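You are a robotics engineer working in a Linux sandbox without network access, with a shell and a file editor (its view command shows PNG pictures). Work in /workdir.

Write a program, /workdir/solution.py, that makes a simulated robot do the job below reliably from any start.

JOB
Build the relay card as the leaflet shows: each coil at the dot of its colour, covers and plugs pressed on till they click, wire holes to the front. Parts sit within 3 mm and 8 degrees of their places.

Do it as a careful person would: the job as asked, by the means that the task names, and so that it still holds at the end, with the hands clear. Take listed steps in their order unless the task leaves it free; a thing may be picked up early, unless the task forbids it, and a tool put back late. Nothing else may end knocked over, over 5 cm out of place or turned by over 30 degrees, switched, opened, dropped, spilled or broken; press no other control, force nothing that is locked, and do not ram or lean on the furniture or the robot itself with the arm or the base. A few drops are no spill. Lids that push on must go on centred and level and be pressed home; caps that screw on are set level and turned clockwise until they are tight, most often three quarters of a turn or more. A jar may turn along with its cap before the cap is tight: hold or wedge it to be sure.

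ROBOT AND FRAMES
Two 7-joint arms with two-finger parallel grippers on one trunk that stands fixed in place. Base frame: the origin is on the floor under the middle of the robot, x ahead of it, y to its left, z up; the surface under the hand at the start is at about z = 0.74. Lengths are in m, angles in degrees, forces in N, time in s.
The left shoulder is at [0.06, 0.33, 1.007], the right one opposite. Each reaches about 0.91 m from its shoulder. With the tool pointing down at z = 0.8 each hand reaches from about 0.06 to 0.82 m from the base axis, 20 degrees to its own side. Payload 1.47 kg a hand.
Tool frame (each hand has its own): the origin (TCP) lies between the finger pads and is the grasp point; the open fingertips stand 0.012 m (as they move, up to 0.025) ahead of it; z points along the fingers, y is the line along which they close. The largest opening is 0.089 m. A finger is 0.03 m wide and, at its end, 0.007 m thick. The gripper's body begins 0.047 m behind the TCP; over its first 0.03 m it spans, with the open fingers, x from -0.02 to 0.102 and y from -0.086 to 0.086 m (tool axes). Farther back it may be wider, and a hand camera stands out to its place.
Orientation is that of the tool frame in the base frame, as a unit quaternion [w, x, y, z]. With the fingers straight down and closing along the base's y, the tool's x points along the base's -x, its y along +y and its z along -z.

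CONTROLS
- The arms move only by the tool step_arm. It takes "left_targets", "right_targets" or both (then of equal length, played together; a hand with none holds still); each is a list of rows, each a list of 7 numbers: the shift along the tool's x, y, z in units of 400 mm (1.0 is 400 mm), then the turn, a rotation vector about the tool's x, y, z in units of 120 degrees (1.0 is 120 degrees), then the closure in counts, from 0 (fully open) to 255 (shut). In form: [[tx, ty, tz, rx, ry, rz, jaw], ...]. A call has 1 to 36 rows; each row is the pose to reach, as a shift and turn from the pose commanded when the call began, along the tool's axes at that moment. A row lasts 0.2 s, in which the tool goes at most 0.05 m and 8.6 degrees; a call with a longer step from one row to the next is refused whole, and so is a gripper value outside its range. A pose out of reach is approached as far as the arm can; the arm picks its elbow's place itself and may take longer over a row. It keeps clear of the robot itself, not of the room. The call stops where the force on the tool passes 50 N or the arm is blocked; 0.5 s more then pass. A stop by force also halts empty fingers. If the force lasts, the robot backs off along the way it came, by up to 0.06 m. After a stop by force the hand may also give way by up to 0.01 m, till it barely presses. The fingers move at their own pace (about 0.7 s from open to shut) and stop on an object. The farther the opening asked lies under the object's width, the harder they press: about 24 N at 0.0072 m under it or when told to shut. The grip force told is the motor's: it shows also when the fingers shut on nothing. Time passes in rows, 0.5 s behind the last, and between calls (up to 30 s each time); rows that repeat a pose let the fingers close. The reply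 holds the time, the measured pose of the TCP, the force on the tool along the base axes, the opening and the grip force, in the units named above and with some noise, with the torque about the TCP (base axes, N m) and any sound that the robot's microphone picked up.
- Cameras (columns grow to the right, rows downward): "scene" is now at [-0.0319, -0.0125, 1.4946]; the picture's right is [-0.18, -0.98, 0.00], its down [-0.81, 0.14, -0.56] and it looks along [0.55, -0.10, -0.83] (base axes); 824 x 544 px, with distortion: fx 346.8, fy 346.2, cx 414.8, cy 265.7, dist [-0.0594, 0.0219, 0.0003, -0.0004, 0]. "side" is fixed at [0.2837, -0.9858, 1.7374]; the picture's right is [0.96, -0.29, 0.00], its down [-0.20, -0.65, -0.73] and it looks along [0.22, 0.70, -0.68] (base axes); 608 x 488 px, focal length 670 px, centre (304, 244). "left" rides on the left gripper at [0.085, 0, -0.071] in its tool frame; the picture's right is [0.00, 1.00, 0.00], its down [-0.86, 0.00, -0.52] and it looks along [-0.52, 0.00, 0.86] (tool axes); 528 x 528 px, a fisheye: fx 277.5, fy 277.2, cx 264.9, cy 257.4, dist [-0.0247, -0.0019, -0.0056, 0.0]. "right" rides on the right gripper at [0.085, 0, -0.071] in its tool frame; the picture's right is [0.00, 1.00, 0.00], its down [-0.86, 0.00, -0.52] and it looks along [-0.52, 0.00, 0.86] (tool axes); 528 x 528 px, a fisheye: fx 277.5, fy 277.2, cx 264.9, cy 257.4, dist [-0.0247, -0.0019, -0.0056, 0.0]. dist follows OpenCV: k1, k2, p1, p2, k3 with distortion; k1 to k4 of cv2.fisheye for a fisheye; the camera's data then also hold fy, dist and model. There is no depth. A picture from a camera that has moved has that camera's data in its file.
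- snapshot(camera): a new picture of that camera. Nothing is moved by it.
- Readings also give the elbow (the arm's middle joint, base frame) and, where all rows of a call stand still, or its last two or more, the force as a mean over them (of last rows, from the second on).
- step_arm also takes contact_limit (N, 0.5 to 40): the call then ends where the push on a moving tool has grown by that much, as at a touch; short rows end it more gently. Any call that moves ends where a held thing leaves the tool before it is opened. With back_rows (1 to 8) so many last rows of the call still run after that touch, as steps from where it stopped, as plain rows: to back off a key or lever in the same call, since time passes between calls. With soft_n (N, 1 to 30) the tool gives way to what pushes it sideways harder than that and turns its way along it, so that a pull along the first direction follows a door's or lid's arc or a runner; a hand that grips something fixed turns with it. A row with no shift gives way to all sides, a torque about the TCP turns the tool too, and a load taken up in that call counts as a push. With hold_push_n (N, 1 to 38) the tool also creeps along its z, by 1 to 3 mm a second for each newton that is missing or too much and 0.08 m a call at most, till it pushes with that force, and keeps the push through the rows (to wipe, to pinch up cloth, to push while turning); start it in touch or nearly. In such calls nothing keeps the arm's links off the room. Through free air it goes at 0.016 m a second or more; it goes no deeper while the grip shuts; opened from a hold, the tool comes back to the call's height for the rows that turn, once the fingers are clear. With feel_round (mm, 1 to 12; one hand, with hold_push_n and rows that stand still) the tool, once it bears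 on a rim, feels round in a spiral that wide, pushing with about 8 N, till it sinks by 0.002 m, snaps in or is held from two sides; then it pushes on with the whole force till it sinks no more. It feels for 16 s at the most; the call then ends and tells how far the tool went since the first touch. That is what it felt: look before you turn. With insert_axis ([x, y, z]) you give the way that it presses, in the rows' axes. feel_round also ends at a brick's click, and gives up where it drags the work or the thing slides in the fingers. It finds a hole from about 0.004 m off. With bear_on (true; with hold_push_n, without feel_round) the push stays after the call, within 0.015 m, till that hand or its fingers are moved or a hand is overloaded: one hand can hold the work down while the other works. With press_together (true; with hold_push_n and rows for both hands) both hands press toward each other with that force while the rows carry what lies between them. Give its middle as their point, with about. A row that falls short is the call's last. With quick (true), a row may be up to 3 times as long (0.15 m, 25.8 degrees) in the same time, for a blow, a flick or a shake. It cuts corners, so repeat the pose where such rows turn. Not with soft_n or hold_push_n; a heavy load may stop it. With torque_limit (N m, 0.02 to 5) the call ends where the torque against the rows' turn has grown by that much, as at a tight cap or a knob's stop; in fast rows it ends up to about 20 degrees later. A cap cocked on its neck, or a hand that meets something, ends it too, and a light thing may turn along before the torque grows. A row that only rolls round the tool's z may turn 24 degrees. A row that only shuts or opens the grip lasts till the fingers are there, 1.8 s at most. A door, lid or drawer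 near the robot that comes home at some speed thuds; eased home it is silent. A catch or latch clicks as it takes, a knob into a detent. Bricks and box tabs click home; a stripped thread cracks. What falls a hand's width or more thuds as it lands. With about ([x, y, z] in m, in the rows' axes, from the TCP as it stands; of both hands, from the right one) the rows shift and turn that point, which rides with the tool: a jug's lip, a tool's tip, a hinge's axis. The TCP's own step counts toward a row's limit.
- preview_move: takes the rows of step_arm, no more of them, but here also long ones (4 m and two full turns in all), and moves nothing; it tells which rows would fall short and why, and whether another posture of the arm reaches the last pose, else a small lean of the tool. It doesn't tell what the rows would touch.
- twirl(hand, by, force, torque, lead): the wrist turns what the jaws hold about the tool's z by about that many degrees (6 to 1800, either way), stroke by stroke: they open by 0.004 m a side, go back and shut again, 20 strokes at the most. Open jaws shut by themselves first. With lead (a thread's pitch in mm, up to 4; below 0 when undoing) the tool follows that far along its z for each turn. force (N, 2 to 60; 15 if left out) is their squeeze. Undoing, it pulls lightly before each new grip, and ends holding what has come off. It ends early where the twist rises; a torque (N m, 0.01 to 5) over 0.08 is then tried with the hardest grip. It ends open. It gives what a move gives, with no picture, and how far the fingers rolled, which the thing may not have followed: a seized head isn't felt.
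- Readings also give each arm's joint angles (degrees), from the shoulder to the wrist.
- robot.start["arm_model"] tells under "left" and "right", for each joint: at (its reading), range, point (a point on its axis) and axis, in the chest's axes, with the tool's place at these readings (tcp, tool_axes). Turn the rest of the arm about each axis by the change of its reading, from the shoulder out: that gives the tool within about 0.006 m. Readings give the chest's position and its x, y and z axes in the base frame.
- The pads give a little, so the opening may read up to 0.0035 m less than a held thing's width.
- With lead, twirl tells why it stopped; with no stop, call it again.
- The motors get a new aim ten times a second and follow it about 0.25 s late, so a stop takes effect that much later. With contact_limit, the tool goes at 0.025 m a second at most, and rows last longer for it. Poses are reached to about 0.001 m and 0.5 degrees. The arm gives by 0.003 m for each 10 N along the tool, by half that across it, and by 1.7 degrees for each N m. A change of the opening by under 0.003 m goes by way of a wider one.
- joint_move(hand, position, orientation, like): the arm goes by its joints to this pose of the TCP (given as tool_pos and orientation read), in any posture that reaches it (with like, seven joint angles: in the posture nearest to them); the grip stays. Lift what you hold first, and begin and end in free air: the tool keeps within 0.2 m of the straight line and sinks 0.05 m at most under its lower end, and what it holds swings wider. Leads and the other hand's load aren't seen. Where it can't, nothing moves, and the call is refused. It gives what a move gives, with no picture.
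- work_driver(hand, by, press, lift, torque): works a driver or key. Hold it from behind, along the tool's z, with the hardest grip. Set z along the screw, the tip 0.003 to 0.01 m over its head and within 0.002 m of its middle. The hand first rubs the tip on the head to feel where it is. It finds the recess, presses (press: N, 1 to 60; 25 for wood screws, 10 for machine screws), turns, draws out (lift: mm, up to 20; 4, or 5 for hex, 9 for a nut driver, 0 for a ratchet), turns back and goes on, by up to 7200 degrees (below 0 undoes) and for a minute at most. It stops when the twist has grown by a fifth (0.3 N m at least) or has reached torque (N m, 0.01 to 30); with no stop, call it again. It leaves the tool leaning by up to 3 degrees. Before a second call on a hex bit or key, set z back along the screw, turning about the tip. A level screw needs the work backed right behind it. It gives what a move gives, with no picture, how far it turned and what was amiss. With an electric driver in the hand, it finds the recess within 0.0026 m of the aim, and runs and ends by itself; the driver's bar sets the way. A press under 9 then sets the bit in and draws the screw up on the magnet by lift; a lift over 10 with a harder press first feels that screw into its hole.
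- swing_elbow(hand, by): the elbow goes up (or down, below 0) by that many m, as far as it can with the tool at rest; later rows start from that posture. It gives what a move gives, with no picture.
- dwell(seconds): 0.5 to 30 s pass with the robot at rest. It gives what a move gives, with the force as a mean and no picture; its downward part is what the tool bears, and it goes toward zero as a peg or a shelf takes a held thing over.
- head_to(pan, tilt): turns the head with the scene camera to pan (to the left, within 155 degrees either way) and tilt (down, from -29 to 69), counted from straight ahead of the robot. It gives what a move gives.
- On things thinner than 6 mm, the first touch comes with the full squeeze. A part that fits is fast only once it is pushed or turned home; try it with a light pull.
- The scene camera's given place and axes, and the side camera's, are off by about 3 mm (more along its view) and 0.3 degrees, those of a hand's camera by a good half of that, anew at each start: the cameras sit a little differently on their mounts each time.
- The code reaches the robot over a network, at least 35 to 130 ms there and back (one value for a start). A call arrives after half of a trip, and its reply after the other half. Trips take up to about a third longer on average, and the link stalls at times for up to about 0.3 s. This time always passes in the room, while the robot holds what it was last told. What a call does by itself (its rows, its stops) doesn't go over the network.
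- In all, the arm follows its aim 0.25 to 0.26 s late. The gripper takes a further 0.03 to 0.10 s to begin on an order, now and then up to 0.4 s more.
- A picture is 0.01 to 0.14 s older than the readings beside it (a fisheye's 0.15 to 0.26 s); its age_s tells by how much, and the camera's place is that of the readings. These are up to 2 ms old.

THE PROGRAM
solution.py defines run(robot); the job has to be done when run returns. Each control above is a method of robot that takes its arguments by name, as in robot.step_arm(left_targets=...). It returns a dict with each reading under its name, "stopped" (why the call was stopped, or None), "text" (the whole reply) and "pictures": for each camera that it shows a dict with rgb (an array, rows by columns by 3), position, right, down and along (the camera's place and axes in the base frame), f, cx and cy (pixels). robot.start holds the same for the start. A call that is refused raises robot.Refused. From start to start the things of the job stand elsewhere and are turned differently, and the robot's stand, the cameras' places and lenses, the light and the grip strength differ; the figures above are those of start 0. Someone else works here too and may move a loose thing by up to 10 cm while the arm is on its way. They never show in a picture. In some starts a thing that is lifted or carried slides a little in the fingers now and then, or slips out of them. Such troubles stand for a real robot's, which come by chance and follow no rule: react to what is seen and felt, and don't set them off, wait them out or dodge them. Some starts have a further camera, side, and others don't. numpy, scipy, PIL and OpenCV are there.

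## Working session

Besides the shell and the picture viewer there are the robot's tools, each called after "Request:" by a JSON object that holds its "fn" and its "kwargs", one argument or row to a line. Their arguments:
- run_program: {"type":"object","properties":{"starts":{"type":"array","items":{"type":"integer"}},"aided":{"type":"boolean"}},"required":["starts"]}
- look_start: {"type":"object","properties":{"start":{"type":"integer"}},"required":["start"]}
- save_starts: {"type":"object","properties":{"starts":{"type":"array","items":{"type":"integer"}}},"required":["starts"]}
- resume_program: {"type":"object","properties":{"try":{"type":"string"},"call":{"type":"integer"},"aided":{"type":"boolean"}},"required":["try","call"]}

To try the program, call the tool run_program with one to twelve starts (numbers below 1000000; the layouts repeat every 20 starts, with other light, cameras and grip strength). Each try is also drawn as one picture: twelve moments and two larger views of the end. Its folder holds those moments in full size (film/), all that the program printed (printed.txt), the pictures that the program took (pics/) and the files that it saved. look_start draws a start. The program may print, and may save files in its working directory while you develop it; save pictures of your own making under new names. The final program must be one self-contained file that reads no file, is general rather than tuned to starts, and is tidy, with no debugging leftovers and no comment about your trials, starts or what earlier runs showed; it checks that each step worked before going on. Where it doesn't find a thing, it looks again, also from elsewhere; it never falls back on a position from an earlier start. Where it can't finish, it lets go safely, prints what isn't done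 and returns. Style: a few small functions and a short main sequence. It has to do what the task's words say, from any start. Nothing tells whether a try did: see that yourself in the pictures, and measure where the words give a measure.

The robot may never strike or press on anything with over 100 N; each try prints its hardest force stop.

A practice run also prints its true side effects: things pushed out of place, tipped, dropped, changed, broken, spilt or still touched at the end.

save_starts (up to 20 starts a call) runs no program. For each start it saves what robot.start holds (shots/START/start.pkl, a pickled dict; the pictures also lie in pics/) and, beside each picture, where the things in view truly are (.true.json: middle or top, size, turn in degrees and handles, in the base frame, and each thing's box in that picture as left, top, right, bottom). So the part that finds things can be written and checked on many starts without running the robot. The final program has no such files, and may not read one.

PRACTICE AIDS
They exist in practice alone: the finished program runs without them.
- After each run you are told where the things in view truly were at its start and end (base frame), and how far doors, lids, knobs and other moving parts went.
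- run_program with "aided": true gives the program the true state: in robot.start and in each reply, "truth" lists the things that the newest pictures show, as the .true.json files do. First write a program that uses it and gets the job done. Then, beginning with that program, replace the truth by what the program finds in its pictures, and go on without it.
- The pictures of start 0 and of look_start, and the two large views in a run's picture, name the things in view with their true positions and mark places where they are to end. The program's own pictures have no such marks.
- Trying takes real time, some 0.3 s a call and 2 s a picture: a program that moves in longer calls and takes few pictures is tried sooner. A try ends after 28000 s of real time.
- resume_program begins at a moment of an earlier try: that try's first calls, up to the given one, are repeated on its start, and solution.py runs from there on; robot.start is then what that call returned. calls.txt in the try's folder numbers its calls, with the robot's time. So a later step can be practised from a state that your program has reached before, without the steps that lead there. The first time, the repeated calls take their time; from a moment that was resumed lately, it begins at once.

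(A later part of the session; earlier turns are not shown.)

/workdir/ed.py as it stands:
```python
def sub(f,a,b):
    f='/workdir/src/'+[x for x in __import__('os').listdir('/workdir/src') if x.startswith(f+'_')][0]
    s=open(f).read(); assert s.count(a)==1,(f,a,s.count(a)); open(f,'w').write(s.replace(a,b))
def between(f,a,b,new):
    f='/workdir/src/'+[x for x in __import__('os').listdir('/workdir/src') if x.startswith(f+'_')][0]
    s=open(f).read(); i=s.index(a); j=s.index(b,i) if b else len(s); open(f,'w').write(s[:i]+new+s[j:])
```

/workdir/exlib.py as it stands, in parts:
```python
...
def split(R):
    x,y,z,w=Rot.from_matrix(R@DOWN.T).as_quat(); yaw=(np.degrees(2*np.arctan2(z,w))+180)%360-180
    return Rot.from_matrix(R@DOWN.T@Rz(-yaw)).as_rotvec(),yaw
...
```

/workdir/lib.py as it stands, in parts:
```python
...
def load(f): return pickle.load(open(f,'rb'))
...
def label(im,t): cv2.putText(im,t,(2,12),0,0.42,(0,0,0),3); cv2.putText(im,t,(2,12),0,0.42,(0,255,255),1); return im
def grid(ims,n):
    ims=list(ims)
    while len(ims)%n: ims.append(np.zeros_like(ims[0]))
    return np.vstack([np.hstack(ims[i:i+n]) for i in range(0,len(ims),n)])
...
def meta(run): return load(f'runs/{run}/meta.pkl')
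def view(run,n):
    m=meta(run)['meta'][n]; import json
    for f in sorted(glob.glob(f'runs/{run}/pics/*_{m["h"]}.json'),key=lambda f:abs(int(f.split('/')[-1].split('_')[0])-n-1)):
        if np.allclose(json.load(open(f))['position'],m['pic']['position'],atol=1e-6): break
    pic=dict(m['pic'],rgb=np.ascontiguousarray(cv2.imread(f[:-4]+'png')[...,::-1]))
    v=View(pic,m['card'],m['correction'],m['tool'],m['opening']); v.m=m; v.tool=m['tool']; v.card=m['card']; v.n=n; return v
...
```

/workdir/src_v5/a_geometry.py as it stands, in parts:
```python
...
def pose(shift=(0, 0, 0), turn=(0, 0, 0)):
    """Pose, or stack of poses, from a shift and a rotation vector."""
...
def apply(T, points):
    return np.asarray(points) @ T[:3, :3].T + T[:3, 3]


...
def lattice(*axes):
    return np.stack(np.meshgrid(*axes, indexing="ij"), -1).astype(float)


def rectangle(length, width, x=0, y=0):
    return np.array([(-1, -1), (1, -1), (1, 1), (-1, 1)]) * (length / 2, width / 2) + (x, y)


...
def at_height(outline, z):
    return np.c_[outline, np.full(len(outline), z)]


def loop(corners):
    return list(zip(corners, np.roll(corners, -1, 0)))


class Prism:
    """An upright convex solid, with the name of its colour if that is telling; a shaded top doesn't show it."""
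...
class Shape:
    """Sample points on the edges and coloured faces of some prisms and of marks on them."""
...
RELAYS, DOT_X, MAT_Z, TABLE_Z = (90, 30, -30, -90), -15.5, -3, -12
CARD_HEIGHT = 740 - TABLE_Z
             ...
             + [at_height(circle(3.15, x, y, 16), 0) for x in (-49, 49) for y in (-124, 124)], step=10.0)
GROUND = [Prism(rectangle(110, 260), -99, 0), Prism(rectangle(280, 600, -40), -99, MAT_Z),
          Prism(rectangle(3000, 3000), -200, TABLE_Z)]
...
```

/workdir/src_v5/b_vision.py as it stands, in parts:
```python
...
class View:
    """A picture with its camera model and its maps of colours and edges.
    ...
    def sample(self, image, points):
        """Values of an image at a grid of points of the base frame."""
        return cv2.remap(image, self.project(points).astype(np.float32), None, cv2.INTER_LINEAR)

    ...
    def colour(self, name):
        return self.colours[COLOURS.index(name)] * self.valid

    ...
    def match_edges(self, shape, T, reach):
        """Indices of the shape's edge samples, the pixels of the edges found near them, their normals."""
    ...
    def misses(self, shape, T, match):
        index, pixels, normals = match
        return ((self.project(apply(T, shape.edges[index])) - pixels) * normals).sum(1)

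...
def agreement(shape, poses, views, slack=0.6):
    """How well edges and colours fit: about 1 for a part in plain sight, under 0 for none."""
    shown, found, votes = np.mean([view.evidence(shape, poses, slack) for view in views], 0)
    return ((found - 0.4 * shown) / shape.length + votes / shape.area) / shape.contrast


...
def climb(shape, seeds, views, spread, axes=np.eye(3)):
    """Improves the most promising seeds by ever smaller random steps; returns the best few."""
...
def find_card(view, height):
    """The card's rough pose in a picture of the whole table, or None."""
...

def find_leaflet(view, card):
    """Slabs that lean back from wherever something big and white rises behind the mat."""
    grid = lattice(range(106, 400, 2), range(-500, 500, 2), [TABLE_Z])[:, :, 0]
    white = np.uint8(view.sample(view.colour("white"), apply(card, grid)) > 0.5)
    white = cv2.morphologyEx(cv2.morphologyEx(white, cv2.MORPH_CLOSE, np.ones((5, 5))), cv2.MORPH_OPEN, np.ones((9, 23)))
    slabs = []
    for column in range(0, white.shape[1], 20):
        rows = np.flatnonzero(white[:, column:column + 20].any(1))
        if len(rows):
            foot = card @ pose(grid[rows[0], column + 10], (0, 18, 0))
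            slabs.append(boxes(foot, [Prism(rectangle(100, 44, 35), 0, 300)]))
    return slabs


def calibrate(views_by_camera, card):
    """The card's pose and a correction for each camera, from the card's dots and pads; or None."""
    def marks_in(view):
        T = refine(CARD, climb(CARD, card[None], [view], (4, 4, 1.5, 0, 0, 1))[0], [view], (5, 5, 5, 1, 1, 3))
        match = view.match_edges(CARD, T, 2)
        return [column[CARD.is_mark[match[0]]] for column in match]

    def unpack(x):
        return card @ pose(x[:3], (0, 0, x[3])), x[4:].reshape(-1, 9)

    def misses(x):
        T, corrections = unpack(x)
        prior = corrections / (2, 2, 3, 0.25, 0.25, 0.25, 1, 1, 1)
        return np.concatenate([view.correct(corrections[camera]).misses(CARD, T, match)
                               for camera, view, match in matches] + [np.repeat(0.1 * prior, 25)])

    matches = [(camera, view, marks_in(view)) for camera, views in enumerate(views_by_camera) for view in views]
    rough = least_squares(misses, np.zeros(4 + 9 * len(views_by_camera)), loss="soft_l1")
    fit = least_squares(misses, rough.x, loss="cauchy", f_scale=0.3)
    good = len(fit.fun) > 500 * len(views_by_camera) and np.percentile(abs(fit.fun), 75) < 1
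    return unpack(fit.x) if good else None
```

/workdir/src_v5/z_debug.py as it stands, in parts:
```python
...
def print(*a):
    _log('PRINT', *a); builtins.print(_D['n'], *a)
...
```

View /tmp/a.png

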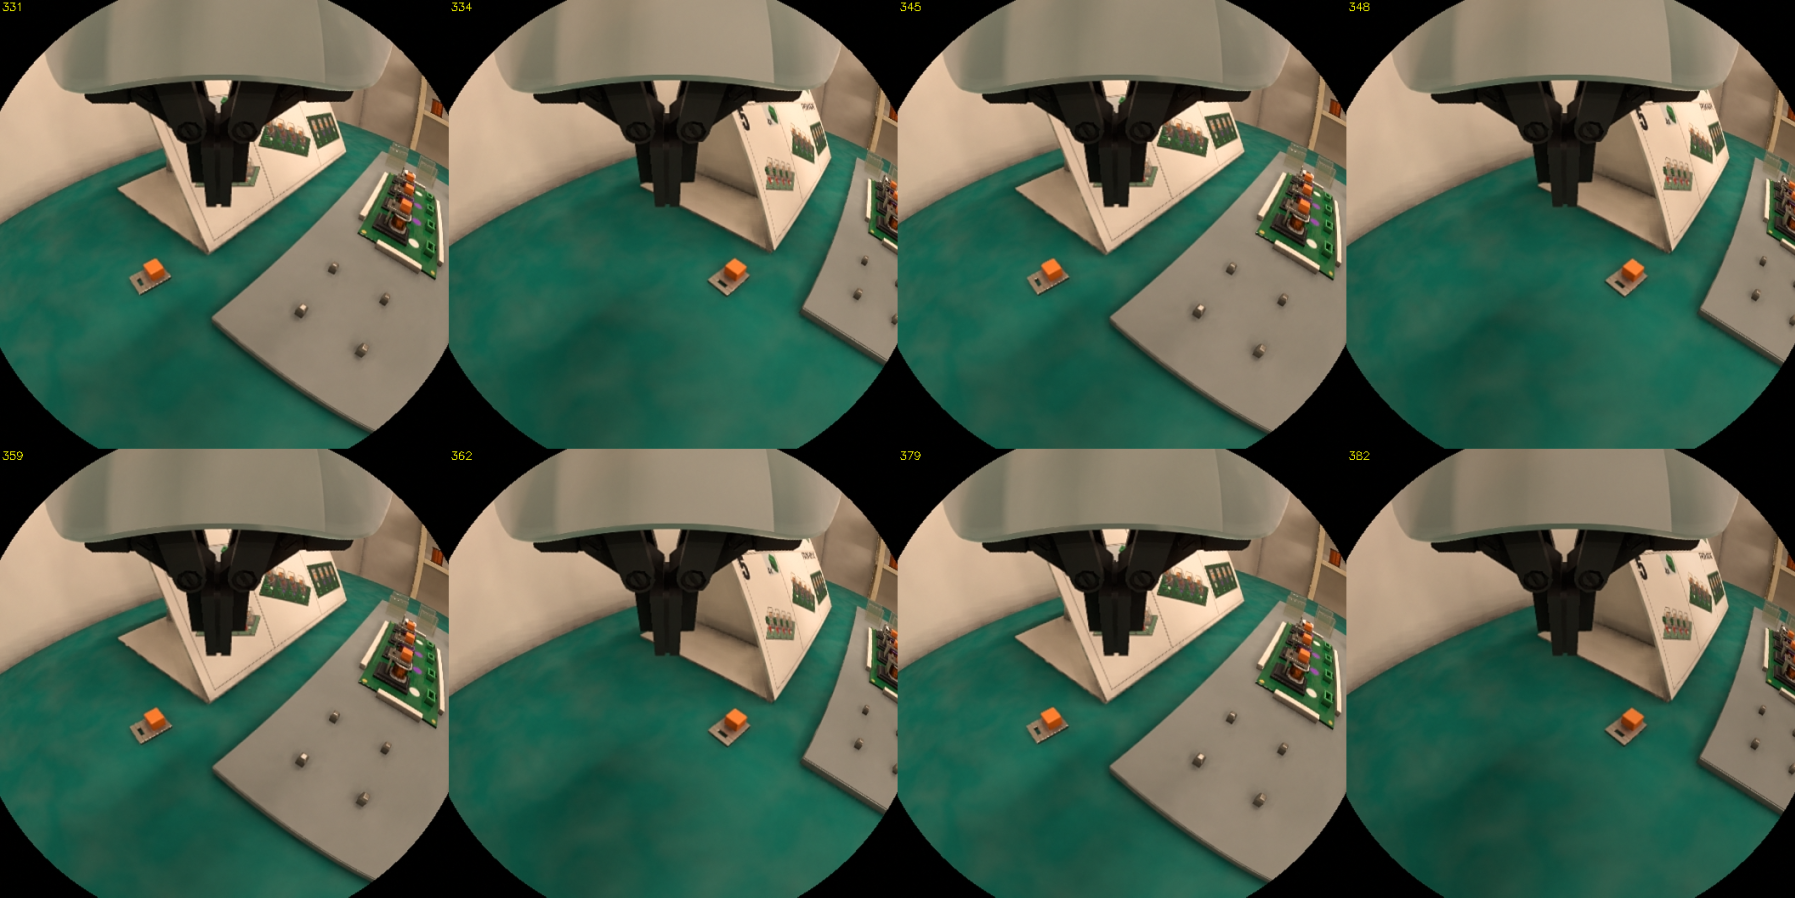

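View /tmp/b.png

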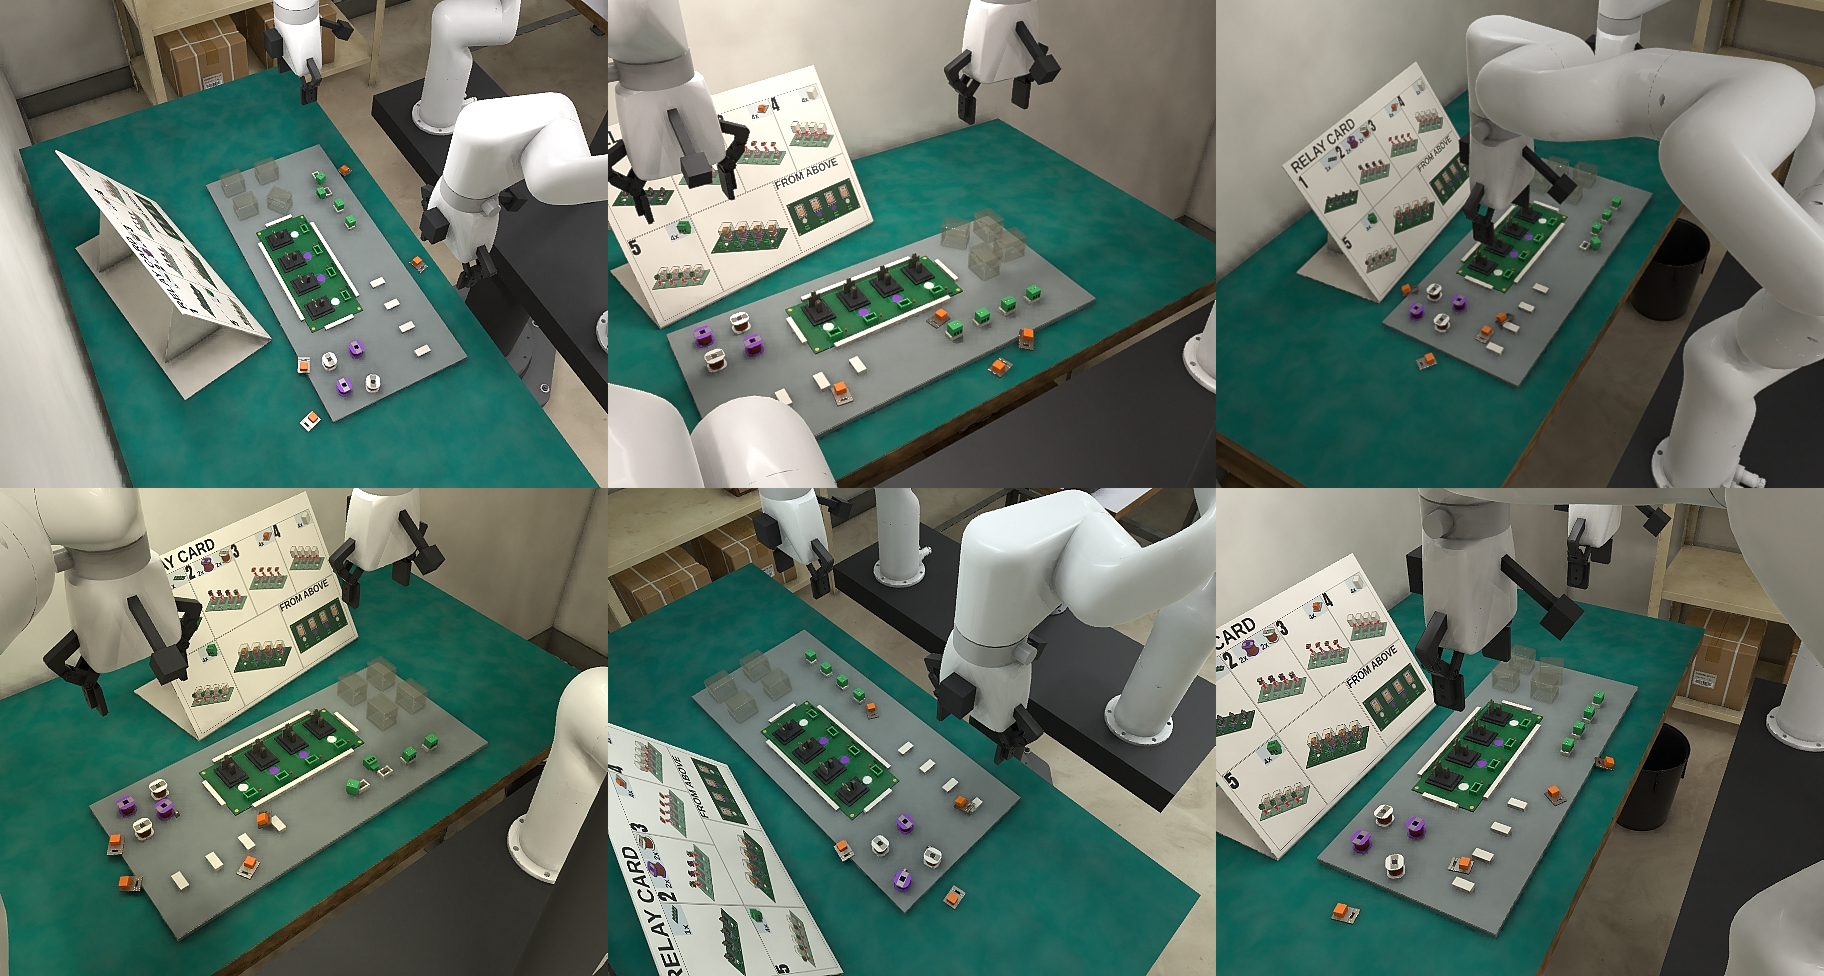

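```bash
cd /workdir && sed -n '/def grey/,/def map_edges/p' src/b_vision.py; cat > t_leaf.py <<'E'
from lib import *
import json,sys,warnings; warnings.simplefilter('ignore')
def picview(f,card):
    j=json.load(open(f)); pic=dict(j,rgb=np.ascontiguousarray(cv2.imread(f[:-4]+'png')[...,::-1]))
    pic.setdefault('dist',[0]*5); pic.setdefault('fy',pic['f']); pic.setdefault('model','radial')
    return View(pic,card)
def scene(run):
    M=meta(run); card=list(M['meta'].values())[-1]['card']
    return picview(sorted(glob.glob(f'runs/{run}/pics/*_scene.json'))[1],card),card
if __name__=='__main__':
  ims=[]
  for d in sorted(glob.glob('runs/014*')):
    run=d.split('/')[1]; v,card=scene(run)
    g=lattice(range(100,420,1),range(-450,450,1),[TABLE_Z])[:,:,0]
    im=v.sample(v.picture['rgb'][...,::-1].copy(),apply(card,g)); w=v.sample(v.colour('white'),apply(card,g))>0.5
    im[w]=im[w]*(1,0.6,0.6)
    ims.append(label(np.ascontiguousarray(cv2.resize(im[::-1,::-1],None,fx=.66,fy=.66,interpolation=cv2.INTER_AREA)),run))
  cv2.imwrite('/tmp/a.png',grid(ims,3))
  cv2.imwrite('/tmp/b.png',grid([cv2.resize(scene(d.split('/')[1])[0].picture['rgb'][:400,100:724,::-1],None,fx=.75,fy=.75,interpolation=cv2.INTER_AREA) for d in sorted(glob.glob('runs/014*'))],4))
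E
python t_leaf.py
```

```text
    def grey(self, rgb, card):
        """The commonest bluish tint where the mat lies, or else the colour of the picture's greyest parts."""
        if card is not None:
            mat = apply(card, lattice(range(-170, 100, 10), range(-290, 300, 10), [MAT_Z])[:, :, 0])
            seen = self.sample(self.valid, mat) > 0.99
            seen[10:25, 15:44] = False
            if seen.sum() > 30:
                samples = self.sample(cv2.blur(rgb, (3, 3)), mat)[seen] + 1
                tints = np.log(samples[:, 2] / samples[:, 1])
                alike = abs(tints - tints[tints >= np.percentile(tints, 40), None]) < 0.012
                return np.median(samples[alike[alike.sum(1).argmax()]], 0) - 1
        spread = np.ptp(rgb, axis=2) / (rgb.max(2) + 1)
        return np.median(rgb[(spread < 0.3) & (rgb.max(2) > 60) & (rgb.max(2) < 250)], 0)

    def map_colours(self, rgb):
        r, g, b = np.moveaxis(np.log(cv2.GaussianBlur(rgb, (0, 0), 0.6) + 0.06), -1, 0)
        red, blue, warm, vivid = r - g, b - g, r - b, np.exp(g) - np.exp(np.maximum(r, b))
        around = cv2.morphologyEx(np.maximum(g, 0), cv2.MORPH_OPEN, np.ones((71, 71)))
        maps = dict(
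            orange=ramp(warm, 0.35, 0.6) * ramp(red, -0.05, 0.05),
            purple=ramp(np.minimum(red, blue), 0.07, 0.2),
            white=ramp(g - around, 0.05, 0.15) * ramp(np.hypot(red, blue), 0.3, 0.2),
            green=ramp(-np.maximum(red, blue), 0.13, 0.24) * (0.68 + 0.32 * ramp(vivid, 0.24, 0.36)),
            clear=ramp(abs(warm), 0.025, 0.055) * ramp(abs(warm + 0.17), 0.47, 0.39)
            * ramp(abs(blue + 0.1), 0.14, 0.09) * ramp(abs(g + 0.3), 0.7, 0.55))
        self.colours = np.float16([maps[name] for name in COLOURS])

    def colour(self, name):
        return self.colours[COLOURS.index(name)] * self.valid

    def map_edges(self, rgb):
```

View /tmp/a.png

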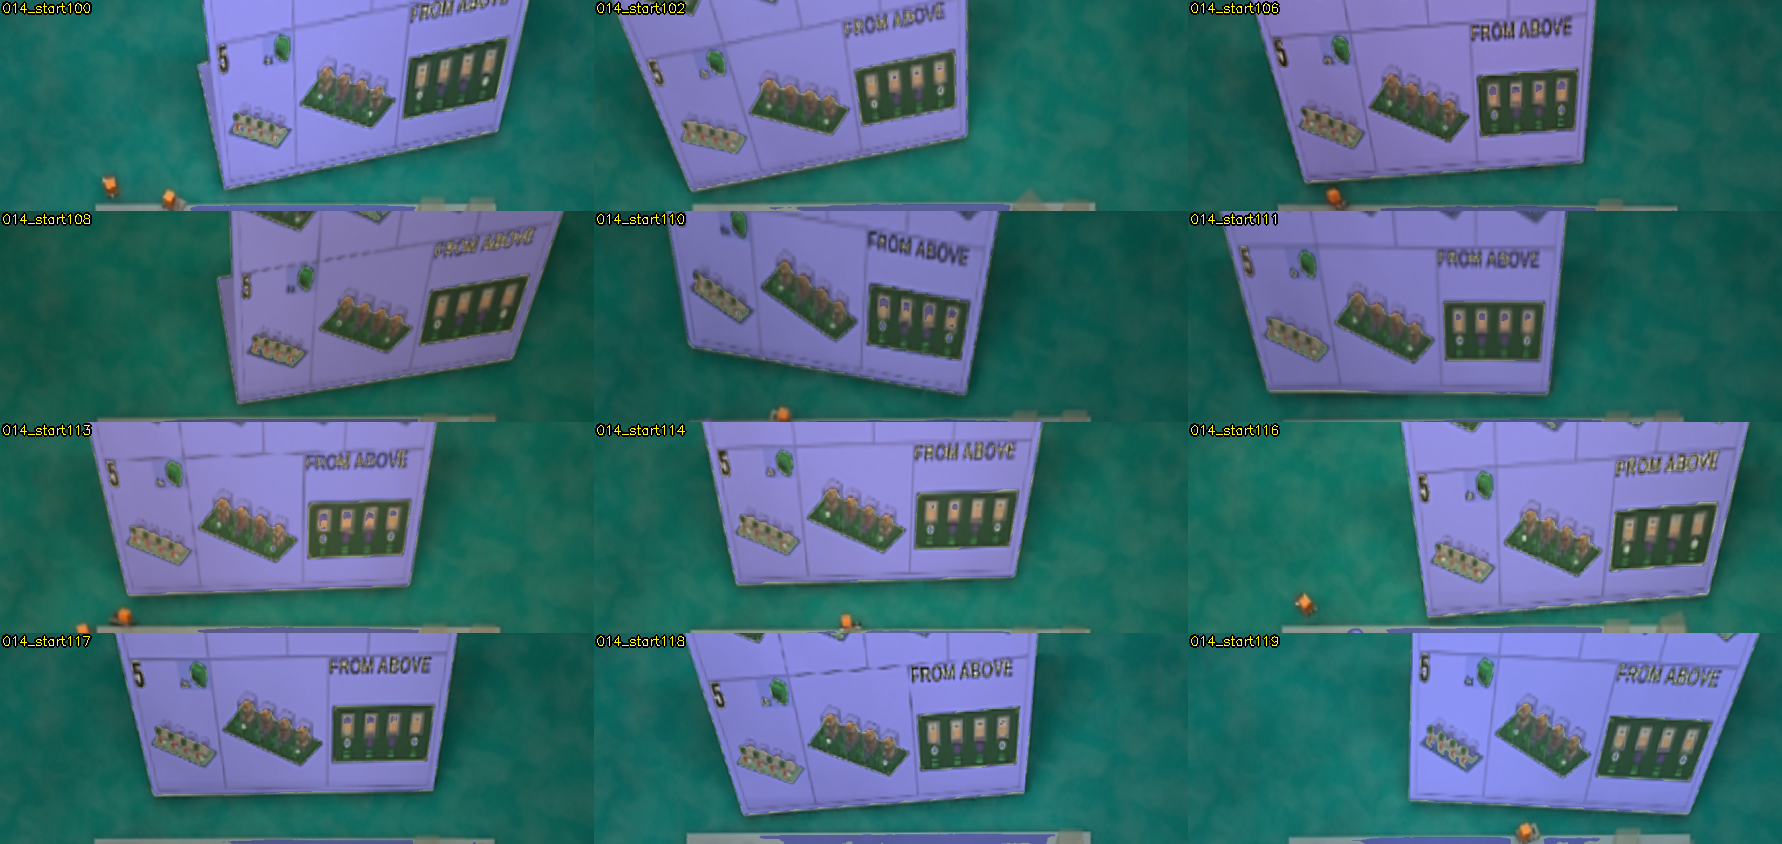

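View /tmp/b.png

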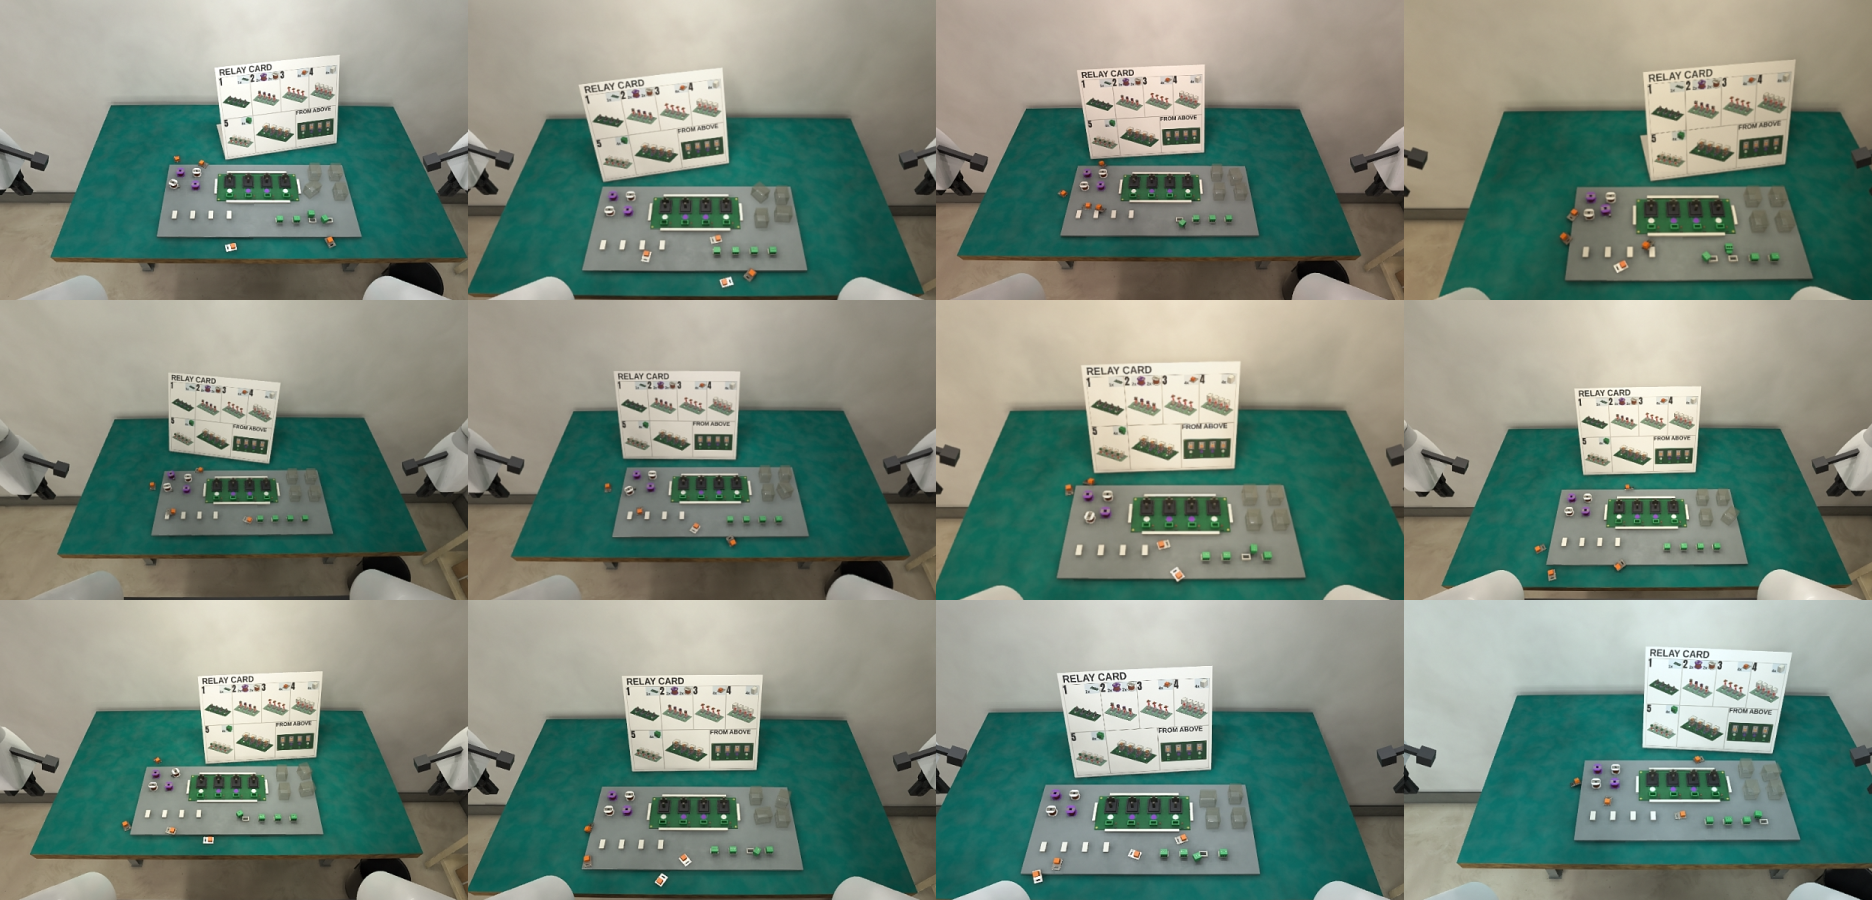

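```bash
cd /workdir && cat > t_leaf2.py <<'E'
from t_leaf import *
def foot_of(view,card):
    grid = lattice(range(106, 400, 2), range(-600, 600, 2), [TABLE_Z])[:, :, 0]
    white = np.uint8(view.sample(view.colour("white"), apply(card, grid)) > 0.5)
    white = cv2.morphologyEx(cv2.morphologyEx(white, cv2.MORPH_CLOSE, np.ones((5, 5))), cv2.MORPH_OPEN, np.ones((7, 7)))
    outline = max(cv2.findContours(white, cv2.RETR_EXTERNAL, cv2.CHAIN_APPROX_SIMPLE)[0], key=cv2.contourArea)
    v, u = cv2.approxPolyDP(cv2.convexHull(outline), 3, True)[:, 0].T
    a, b = min((side for side in loop(grid[u, v]) if abs(side[0][1] - side[1][1]) > 250), key=lambda s: s[0][0] + s[1][0])
    return (a+b)/2, np.degrees(np.arctan((a-b)[0]/(b-a)[1])), norm(a-b)
def rect(W,H): 
    s=Shape.__new__(Shape); 
    c=np.array([(0,-W/2,0),(0,W/2,0),(0,W/2,H),(0,-W/2,H)],float)
    s.edges=np.vstack([np.linspace(a,b,41)[1::2] for a,b in loop(c)]); s.runs=np.vstack([np.tile((b-a)/20,(20,1)) for a,b in loop(c)]); s.visible=lambda p,e: np.ones(len(p),bool); return s
if __name__=='__main__':
  for d in sorted(glob.glob('runs/01[0124]*')):
    run=d.split('/')[1]
    v,card=scene(run); m,yaw,L=foot_of(v,card)
    vs=[v]+[picview(f,card) for f in glob.glob(f'runs/{run}/pics/000_side.json')]
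    best=None
    for lean in (15,20,25,30,35):
      for H in (290,300,310):
        x=np.array([m[0],m[1],yaw,lean,420,H],float)
        P=lambda x: card@pose((x[0],x[1],TABLE_Z),(0,0,x[2]))@pose(turn=(0,x[3],0))
        for reach in (5,3,2):
            ms=[w.match_edges(rect(*x[4:]),P(x),reach) for w in vs]
            r=least_squares(lambda x: np.concatenate([w.misses(rect(*x[4:]),P(x),k) for w,k in zip(vs,ms)]),x,loss='cauchy'); x=r.x
        s=np.exp(-r.fun**2).sum()
        if best is None or s>best[0]: best=(s,x)
    print(run,len(vs),m[:2],'%.1f %.0f'%(yaw,L),'|','%.0f'%best[0],best[1].round(1))
E
python t_leaf2.py
```

```text
010_start40 2 [ 180. -100.] 11.5 420 | 99 [ 181.4 -102.    11.6   30.7  425.3  301.1]
010_start47 2 [172. -33.] -2.2 418 | 97 [168.5 -34.7  -1.7  34.2 426.6 301.6]
010_start48 2 [ 162. -119.] 8.8 419 | 114 [ 159.  -119.7    9.1   29.5  417.3  299.3]
010_start55 2 [171. -59.] -11.2 422 | 106 [168.3 -58.4 -11.8  26.4 419.7 302.7]
010_start58 2 [158.  12.] 4.4 421 | 104 [148.1  10.9   4.2  29.1 420.2 304.6]
010_start59 2 [151. -81.] -2.5 418 | 97 [149.1 -81.1  -2.9  29.5 420.7 302.1]
011_start61 2 [173.  67.] -8.5 419 | 118 [170.4  69.1  -8.9  28.6 422.8 303.5]
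011_start63 2 [176. -79.] 0.5 422 | 89 [172.5 -80.4   1.1  25.8 418.9 303.5]
011_start64 2 [ 157. -105.] 5.8 416 | 108 [ 153.  -106.     6.4   29.5  417.7  300.8]
011_start65 2 [190. -82.] 2.2 424 | 96 [183.5 -82.5   2.6  26.9 421.6 306.1]
011_start69 2 [165.  87.] 2.0 394 | 107 [159.   80.1   2.6  30.3 408.2 305.2]
011_start72 2 [171.  43.] -9.5 424 | 91 [166.4  43.7  -9.7  26.2 419.7 305.7]
012_start82 2 [168. 105.] 10.9 422 | 96 [170.9 105.5  11.1  31.1 428.  299.4]
012_start86 2 [171.  49.] 5.1 424 | 99 [166.1  50.2   5.2  31.4 427.6 304.6]
012_start90 2 [188.  96.] -10.4 423 | 109 [185.5  96.  -10.9  29.1 423.  302.6]
012_start91 2 [159. 175.] -1.9 302 | 69 [155.5 173.9  -0.8  30.  417.5 304.5]
012_start93 2 [166.  48.] 1.6 424 | 92 [165.9  48.4   1.5  33.3 431.7 305.4]
012_start94 2 [182.  22.] 1.6 420 | 125 [176.5  21.4   1.9  29.6 420.4 302. ]
012_start96 2 [ 136. -114.] 4.4 413 | 108 [ 134.9 -117.1    5.1   30.7  421.5  298.7]
012_start97 2 [184.  10.] 1.1 424 | 116 [180.8   7.9   1.3  26.1 420.8 307.5]
014_start100 2 [180. -95.] 11.6 419 | 114 [177.2 -98.1  12.2  29.1 421.5 296.1]
014_start102 2 [176.  95.] 10.8 426 | 127 [171.9  94.4  11.3  30.9 426.9 304.5]
014_start106 2 [160.  71.] 3.4 403 | 101 [169.4  61.1   5.1  32.  427.7 297.6]
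014_start108 2 [ 165. -116.] 8.6 417 | 98 [ 166.7 -120.2    9.4   30.   422.5  298.5]
014_start110 2 [179.  90.] -9.2 413 | 111 [179.1  96.5 -10.6  30.3 425.1 303.8]
014_start111 2 [148. 116.] -0.5 420 | 112 [142.2 115.1  -0.3  29.5 421.1 304.5]
014_start113 2 [166.  44.] 1.6 420 | 107 [166.1  40.6   2.5  28.7 422.8 305.3]
014_start114 2 [183.  25.] 0.8 418 | 117 [178.4  22.3   1.9  29.3 419.6 302.4]
014_start116 2 [ 145. -125.] 4.6 423 | 100 [ 141.5 -125.1    4.7   27.2  423.2  304.7]
014_start117 2 [180.   5.] 1.1 422 | 110 [175.3   6.3   0.4  29.5 421.  302.6]
014_start118 2 [164.  11.] 4.3 427 | 110 [160.4   9.9   4.5  30.7 428.3 305.4]
014_start119 2 [158. -97.] -2.7 422 | 126 [152.1 -95.8  -2.9  29.9 424.2 305.3]
```

```bash
cd /workdir && cat ed.py && python - <<'E'
from ed import *
between('b','def find_leaflet','def calibrate','''def find_leaflet(view, card):
    """The pose of the leaflet, which leans back somewhere behind the mat, or None."""
    x, y, yaw = lattice(range(120, 300, 20), range(-300, 301, 20), range(-24, 25, 6)).reshape(-1, 3).T
    feet = pose(at_height(np.c_[x, y], TABLE_Z), np.outer(yaw, (0, 0, 1)))
    T = climb(LEAFLET, card @ feet @ pose(turn=(0, 30, 0)), [view], (10, 10, 0, 0, 0, 3))[0]
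    return T if agreement(LEAFLET, T, [view], 6) > 0.4 else None


''')
sub('a','''GROUND = [''','''LEAFLET = Shape([Prism(rectangle(2, 422), 0, 303, "white")], step=20.0)
LEAFLET_STAND = [Prism(rectangle(176, 430, 82), -4, 308)]
GROUND = [''')
E
sed -n '/def find_leaflet/,/def marks_in/p' src/b_vision.py
cat > t_leaf3.py <<'E'
from t_leaf2 import *
for d in sorted(glob.glob('runs/0[01][0-9]_*/meta.pkl')):
    run=d.split('/')[1]
    try: v,card=scene(run)
    except Exception as e: continue
    rough=find_card(View(v.picture),CARD_HEIGHT)
    m,yaw,L=foot_of(v,card); t=time.time()
    x, y, yw = lattice(range(120, 300, 20), range(-300, 301, 20), range(-24, 25, 6)).reshape(-1, 3).T
    feet = pose(at_height(np.c_[x, y], TABLE_Z), np.outer(yw, (0, 0, 1)))
    T = climb(LEAFLET, rough @ feet @ pose(turn=(0, 30, 0)), [v], (10, 10, 0, 0, 0, 3))[0]
    print(run,m[:2],'%.1f %.0f'%(yaw,L),'|',eul(inv(card)@T),'%.2f'%agreement(LEAFLET,T,[v],6)[0],'off: %.2f'%agreement(LEAFLET,pose([(0,40,0),(0,-40,0),(30,0,0),(-30,0,0)])@T,[v],6).max(),'%.1fs'%(time.time()-t),eul(inv(card)@rough)[:4])
E
python t_leaf3.py
```

```text
def sub(f,a,b):
    f='/workdir/src/'+[x for x in __import__('os').listdir('/workdir/src') if x.startswith(f+'_')][0]
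    s=open(f).read(); assert s.count(a)==1,(f,a,s.count(a)); open(f,'w').write(s.replace(a,b))
def between(f,a,b,new):
    f='/workdir/src/'+[x for x in __import__('os').listdir('/workdir/src') if x.startswith(f+'_')][0]
    s=open(f).read(); i=s.index(a); j=s.index(b,i) if b else len(s); open(f,'w').write(s[:i]+new+s[j:])
def find_leaflet(view, card):
    """The pose of the leaflet, which leans back somewhere behind the mat, or None."""
    x, y, yaw = lattice(range(120, 300, 20), range(-300, 301, 20), range(-24, 25, 6)).reshape(-1, 3).T
    feet = pose(at_height(np.c_[x, y], TABLE_Z), np.outer(yaw, (0, 0, 1)))
    T = climb(LEAFLET, card @ feet @ pose(turn=(0, 30, 0)), [view], (10, 10, 0, 0, 0, 3))[0]
    return T if agreement(LEAFLET, T, [view], 6) > 0.4 else None


def calibrate(views_by_camera, card):
    """The card's pose and a correction for each camera, from the card's dots and pads; or None."""
    def marks_in(view):
005_start0 [185. -91.] 11.8 419 | [184.9 -94.7 -12.1  11.8  30.    0. ] 1.27 off: 0.68 0.1s [ 5.5  5.3 -0.1  0.1]
005_start11 [157. 110.] -0.8 424 | [153.9 108.5 -11.9   0.1  30.   -0. ] 1.40 off: 0.84 0.1s [ 4.  -3.5  0.1  0.5]
005_start15 [180. -56.] -10.9 424 | [176.2 -56.9 -12.  -10.6  30.   -0. ] 1.43 off: 0.69 0.1s [7.7 2.8 0.  0.6]
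007_start0 [187. -92.] 12.3 422 | [183.6 -93.7 -12.3  12.1  30.   -0. ] 1.24 off: 0.67 0.1s [ 6.4  6.2 -0.3  0.5]
007_start1 [175.  59.] -8.4 423 | [173.2  58.  -12.   -8.2  30.    0. ] 1.35 off: 0.74 0.1s [ 2.9 -4.3  0.   0. ]
007_start8 [ 167. -118.] 8.5 421 | [ 167.1 -120.1  -12.7    8.6   30.     0. ] 1.26 off: 0.69 0.1s [ 3.7  1.6 -0.7 -0. ]
009_start24 [ 168. -102.] 7.1 419 | [ 165.2 -102.5  -12.7    7.3   30.     0. ] 1.31 off: 0.75 0.1s [ 0.5  0.8 -0.7  0.1]
009_start29 [173.  63.] 3.0 423 | [171.7  63.  -12.3   3.2  30.    0. ] 1.31 off: 0.85 0.1s [ 0.4 -4.5 -0.3  0.1]
009_start32 [168.  41.] -9.8 424 | [165.8  38.8 -11.9  -9.7  30.    0. ] 1.33 off: 0.76 0.2s [-0.3 -5.9  0.1 -0. ]
009_start33 [165.  49.] 1.4 418 | [162.8  46.2 -12.5   2.1  30.    0. ] 1.37 off: 0.86 0.2s [-0.1  2.3 -0.5 -0.2]
009_start36 [ 148. -125.] 4.9 420 | [ 158.5 -121.1  -12.3    5.4   30.    -0. ] 1.25 off: 0.78 0.2s [ 6.2  0.2 -0.3  0.1]
009_start39 [157. -93.] -3.5 423 | [165.9 -90.6 -12.5  -3.8  30.   -0. ] 1.28 off: 0.82 0.1s [ 2.7 -0.3 -0.5 -0.1]
010_start40 [ 180. -100.] 11.5 420 | [ 177.4 -100.9  -12.    11.4   30.     0. ] 1.30 off: 0.70 0.1s [ 2.4  0.4 -0.  -0.9]
010_start47 [172. -33.] -2.2 418 | [169.5 -35.4 -12.9  -1.3  30.    0. ] 1.38 off: 0.84 0.1s [-1.3  5.5 -0.9  0.3]
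010_start48 [ 162. -119.] 8.8 419 | [ 156.5 -121.9  -12.3    9.7   30.     0. ] 1.23 off: 0.67 0.2s [-0.6 -1.1 -0.3  0. ]
010_start55 [171. -59.] -11.2 422 | [169.3 -57.5 -12.1 -12.1  30.    0. ] 1.34 off: 0.73 0.1s [ 0.9  1.8 -0.1 -0.2]
010_start58 [158.  12.] 4.4 421 | [155.2  10.2 -12.2   4.7  30.   -0. ] 1.37 off: 0.81 0.1s [ 5.   3.5 -0.2  0.1]
010_start59 [151. -81.] -2.5 418 | [149.9 -82.7 -12.4  -2.5  30.    0. ] 1.32 off: 0.79 0.2s [-3.3  7.9 -0.4  0.4]
011_start61 [173.  67.] -8.5 419 | [171.3  68.  -12.6  -8.6  30.   -0. ] 1.33 off: 0.67 0.2s [ 3.   2.7 -0.6  0.4]
011_start63 [176. -79.] 0.5 422 | [171.6 -81.5 -12.3   1.1  30.   -0. ] 1.31 off: 0.80 0.2s [ 0.8  4.6 -0.3  0.1]
011_start64 [ 157. -105.] 5.8 416 | [ 155.4 -107.3  -13.1    7.1   30.    -0. ] 1.31 off: 0.73 0.2s [-6.8 -2.5 -1.1 -0.6]
011_start65 [190. -82.] 2.2 424 | [189.1 -80.7 -12.2   1.   30.    0. ] 1.31 off: 0.77 0.2s [ 4.8 -0.4 -0.2 -0. ]
011_start69 [165.  87.] 2.0 394 | [163.3  72.1 -11.9   3.1  30.    0. ] 1.41 off: 0.82 0.2s [-4.9  4.5  0.1 -0. ]
011_start72 [171.  43.] -9.5 424 | [169.4  43.6 -12.5  -9.9  30.   -0. ] 1.28 off: 0.63 0.2s [ 2.7 -2.2 -0.5 -0.2]
012_start82 [168. 105.] 10.9 422 | [165.7 106.5 -12.6  10.2  30.    0. ] 1.36 off: 0.68 0.1s [-2.2  5.5 -0.6  0. ]
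012_start86 [171.  49.] 5.1 424 | [168.1  51.  -12.5   5.4  30.    0. ] 1.31 off: 0.78 0.1s [ 4.4 -1.9 -0.5  0.1]
012_start90 [188.  96.] -10.4 423 | [185.3  94.  -12.7 -10.1  30.   -0. ] 1.41 off: 0.75 0.1s [ 1.2  1.2 -0.7  0.3]
012_start91 [159. 175.] -1.9 302 | [156.6 113.8 -11.   -0.9  30.    0. ] 1.36 off: 0.82 0.2s [4.6 1.  1.  0.1]
012_start93 [166.  48.] 1.6 424 | [174.9  42.  -12.2   2.   30.    0. ] 1.34 off: 0.79 0.2s [ 0.3  2.5 -0.2 -0. ]
012_start94 [182.  22.] 1.6 420 | [178.3  21.5 -12.4   2.   30.    0. ] 1.28 off: 0.74 0.1s [-3.6 -0.5 -0.4  0.2]
012_start96 [ 136. -114.] 4.4 413 | [ 132.5 -117.7  -12.7    5.6   30.    -0. ] 1.25 off: 0.69 0.1s [-3.8  8.8 -0.7  0.1]
012_start97 [184.  10.] 1.1 424 | [183.4   7.2 -12.8   1.6  30.    0. ] 1.30 off: 0.79 0.1s [ 6.6  6.  -0.8  0.2]
014_start100 [180. -95.] 11.6 419 | [177.9 -98.2 -12.3  12.   30.    0. ] 1.25 off: 0.64 0.1s [ 2.5  1.7 -0.3  0. ]
014_start102 [176.  95.] 10.8 426 | [173.7  91.6 -12.1  11.9  30.    0. ] 1.33 off: 0.84 0.1s [ 4.3 -5.2 -0.1  0.3]
014_start106 [160.  71.] 3.4 403 | [159.5  61.2 -12.5   4.3  30.    0. ] 1.42 off: 0.80 0.1s [ 1.5  9.3 -0.5 -0.1]
014_start108 [ 165. -116.] 8.6 417 | [ 162.1 -120.3  -11.8    9.6   30.     0. ] 1.28 off: 0.66 0.2s [-0.2  0.2  0.2  0.1]
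014_start110 [179.  90.] -9.2 413 | [178.6  94.2 -11.7  -9.5  30.    0. ] 1.43 off: 0.77 0.1s [-4.   0.8  0.3  0.7]
014_start111 [148. 116.] -0.5 420 | [145.4 114.4 -12.4  -0.   30.   -0. ] 1.39 off: 0.79 0.1s [-2.9  1.7 -0.4  0.5]
014_start113 [166.  44.] 1.6 420 | [167.2  39.3 -12.4   2.5  30.   -0. ] 1.37 off: 0.83 0.2s [ 1.8 -2.  -0.4 -0.3]
014_start114 [183.  25.] 0.8 418 | [180.8  22.8 -12.8   1.8  30.    0. ] 1.35 off: 0.77 0.1s [-0.2  0.8 -0.8 -0.1]
014_start116 [ 145. -125.] 4.6 423 | [ 141.4 -125.9  -12.2    4.6   30.     0. ] 1.25 off: 0.77 0.1s [ 2.5  1.  -0.2  0.9]
014_start117 [180.   5.] 1.1 422 | [177.8   3.9 -12.5   1.1  30.   -0. ] 1.36 off: 0.82 0.1s [ 1.5  2.3 -0.5  0.3]
014_start118 [164.  11.] 4.3 427 | [164.9  14.5 -12.4   4.2  30.    0. ] 1.27 off: 0.78 0.1s [ 9.1  1.5 -0.4  0.1]
014_start119 [158. -97.] -2.7 422 | [157.  -97.1 -12.2  -2.9  30.   -0. ] 1.31 off: 0.79 0.1s [ 2.7 -6.4 -0.2  0.4]
```

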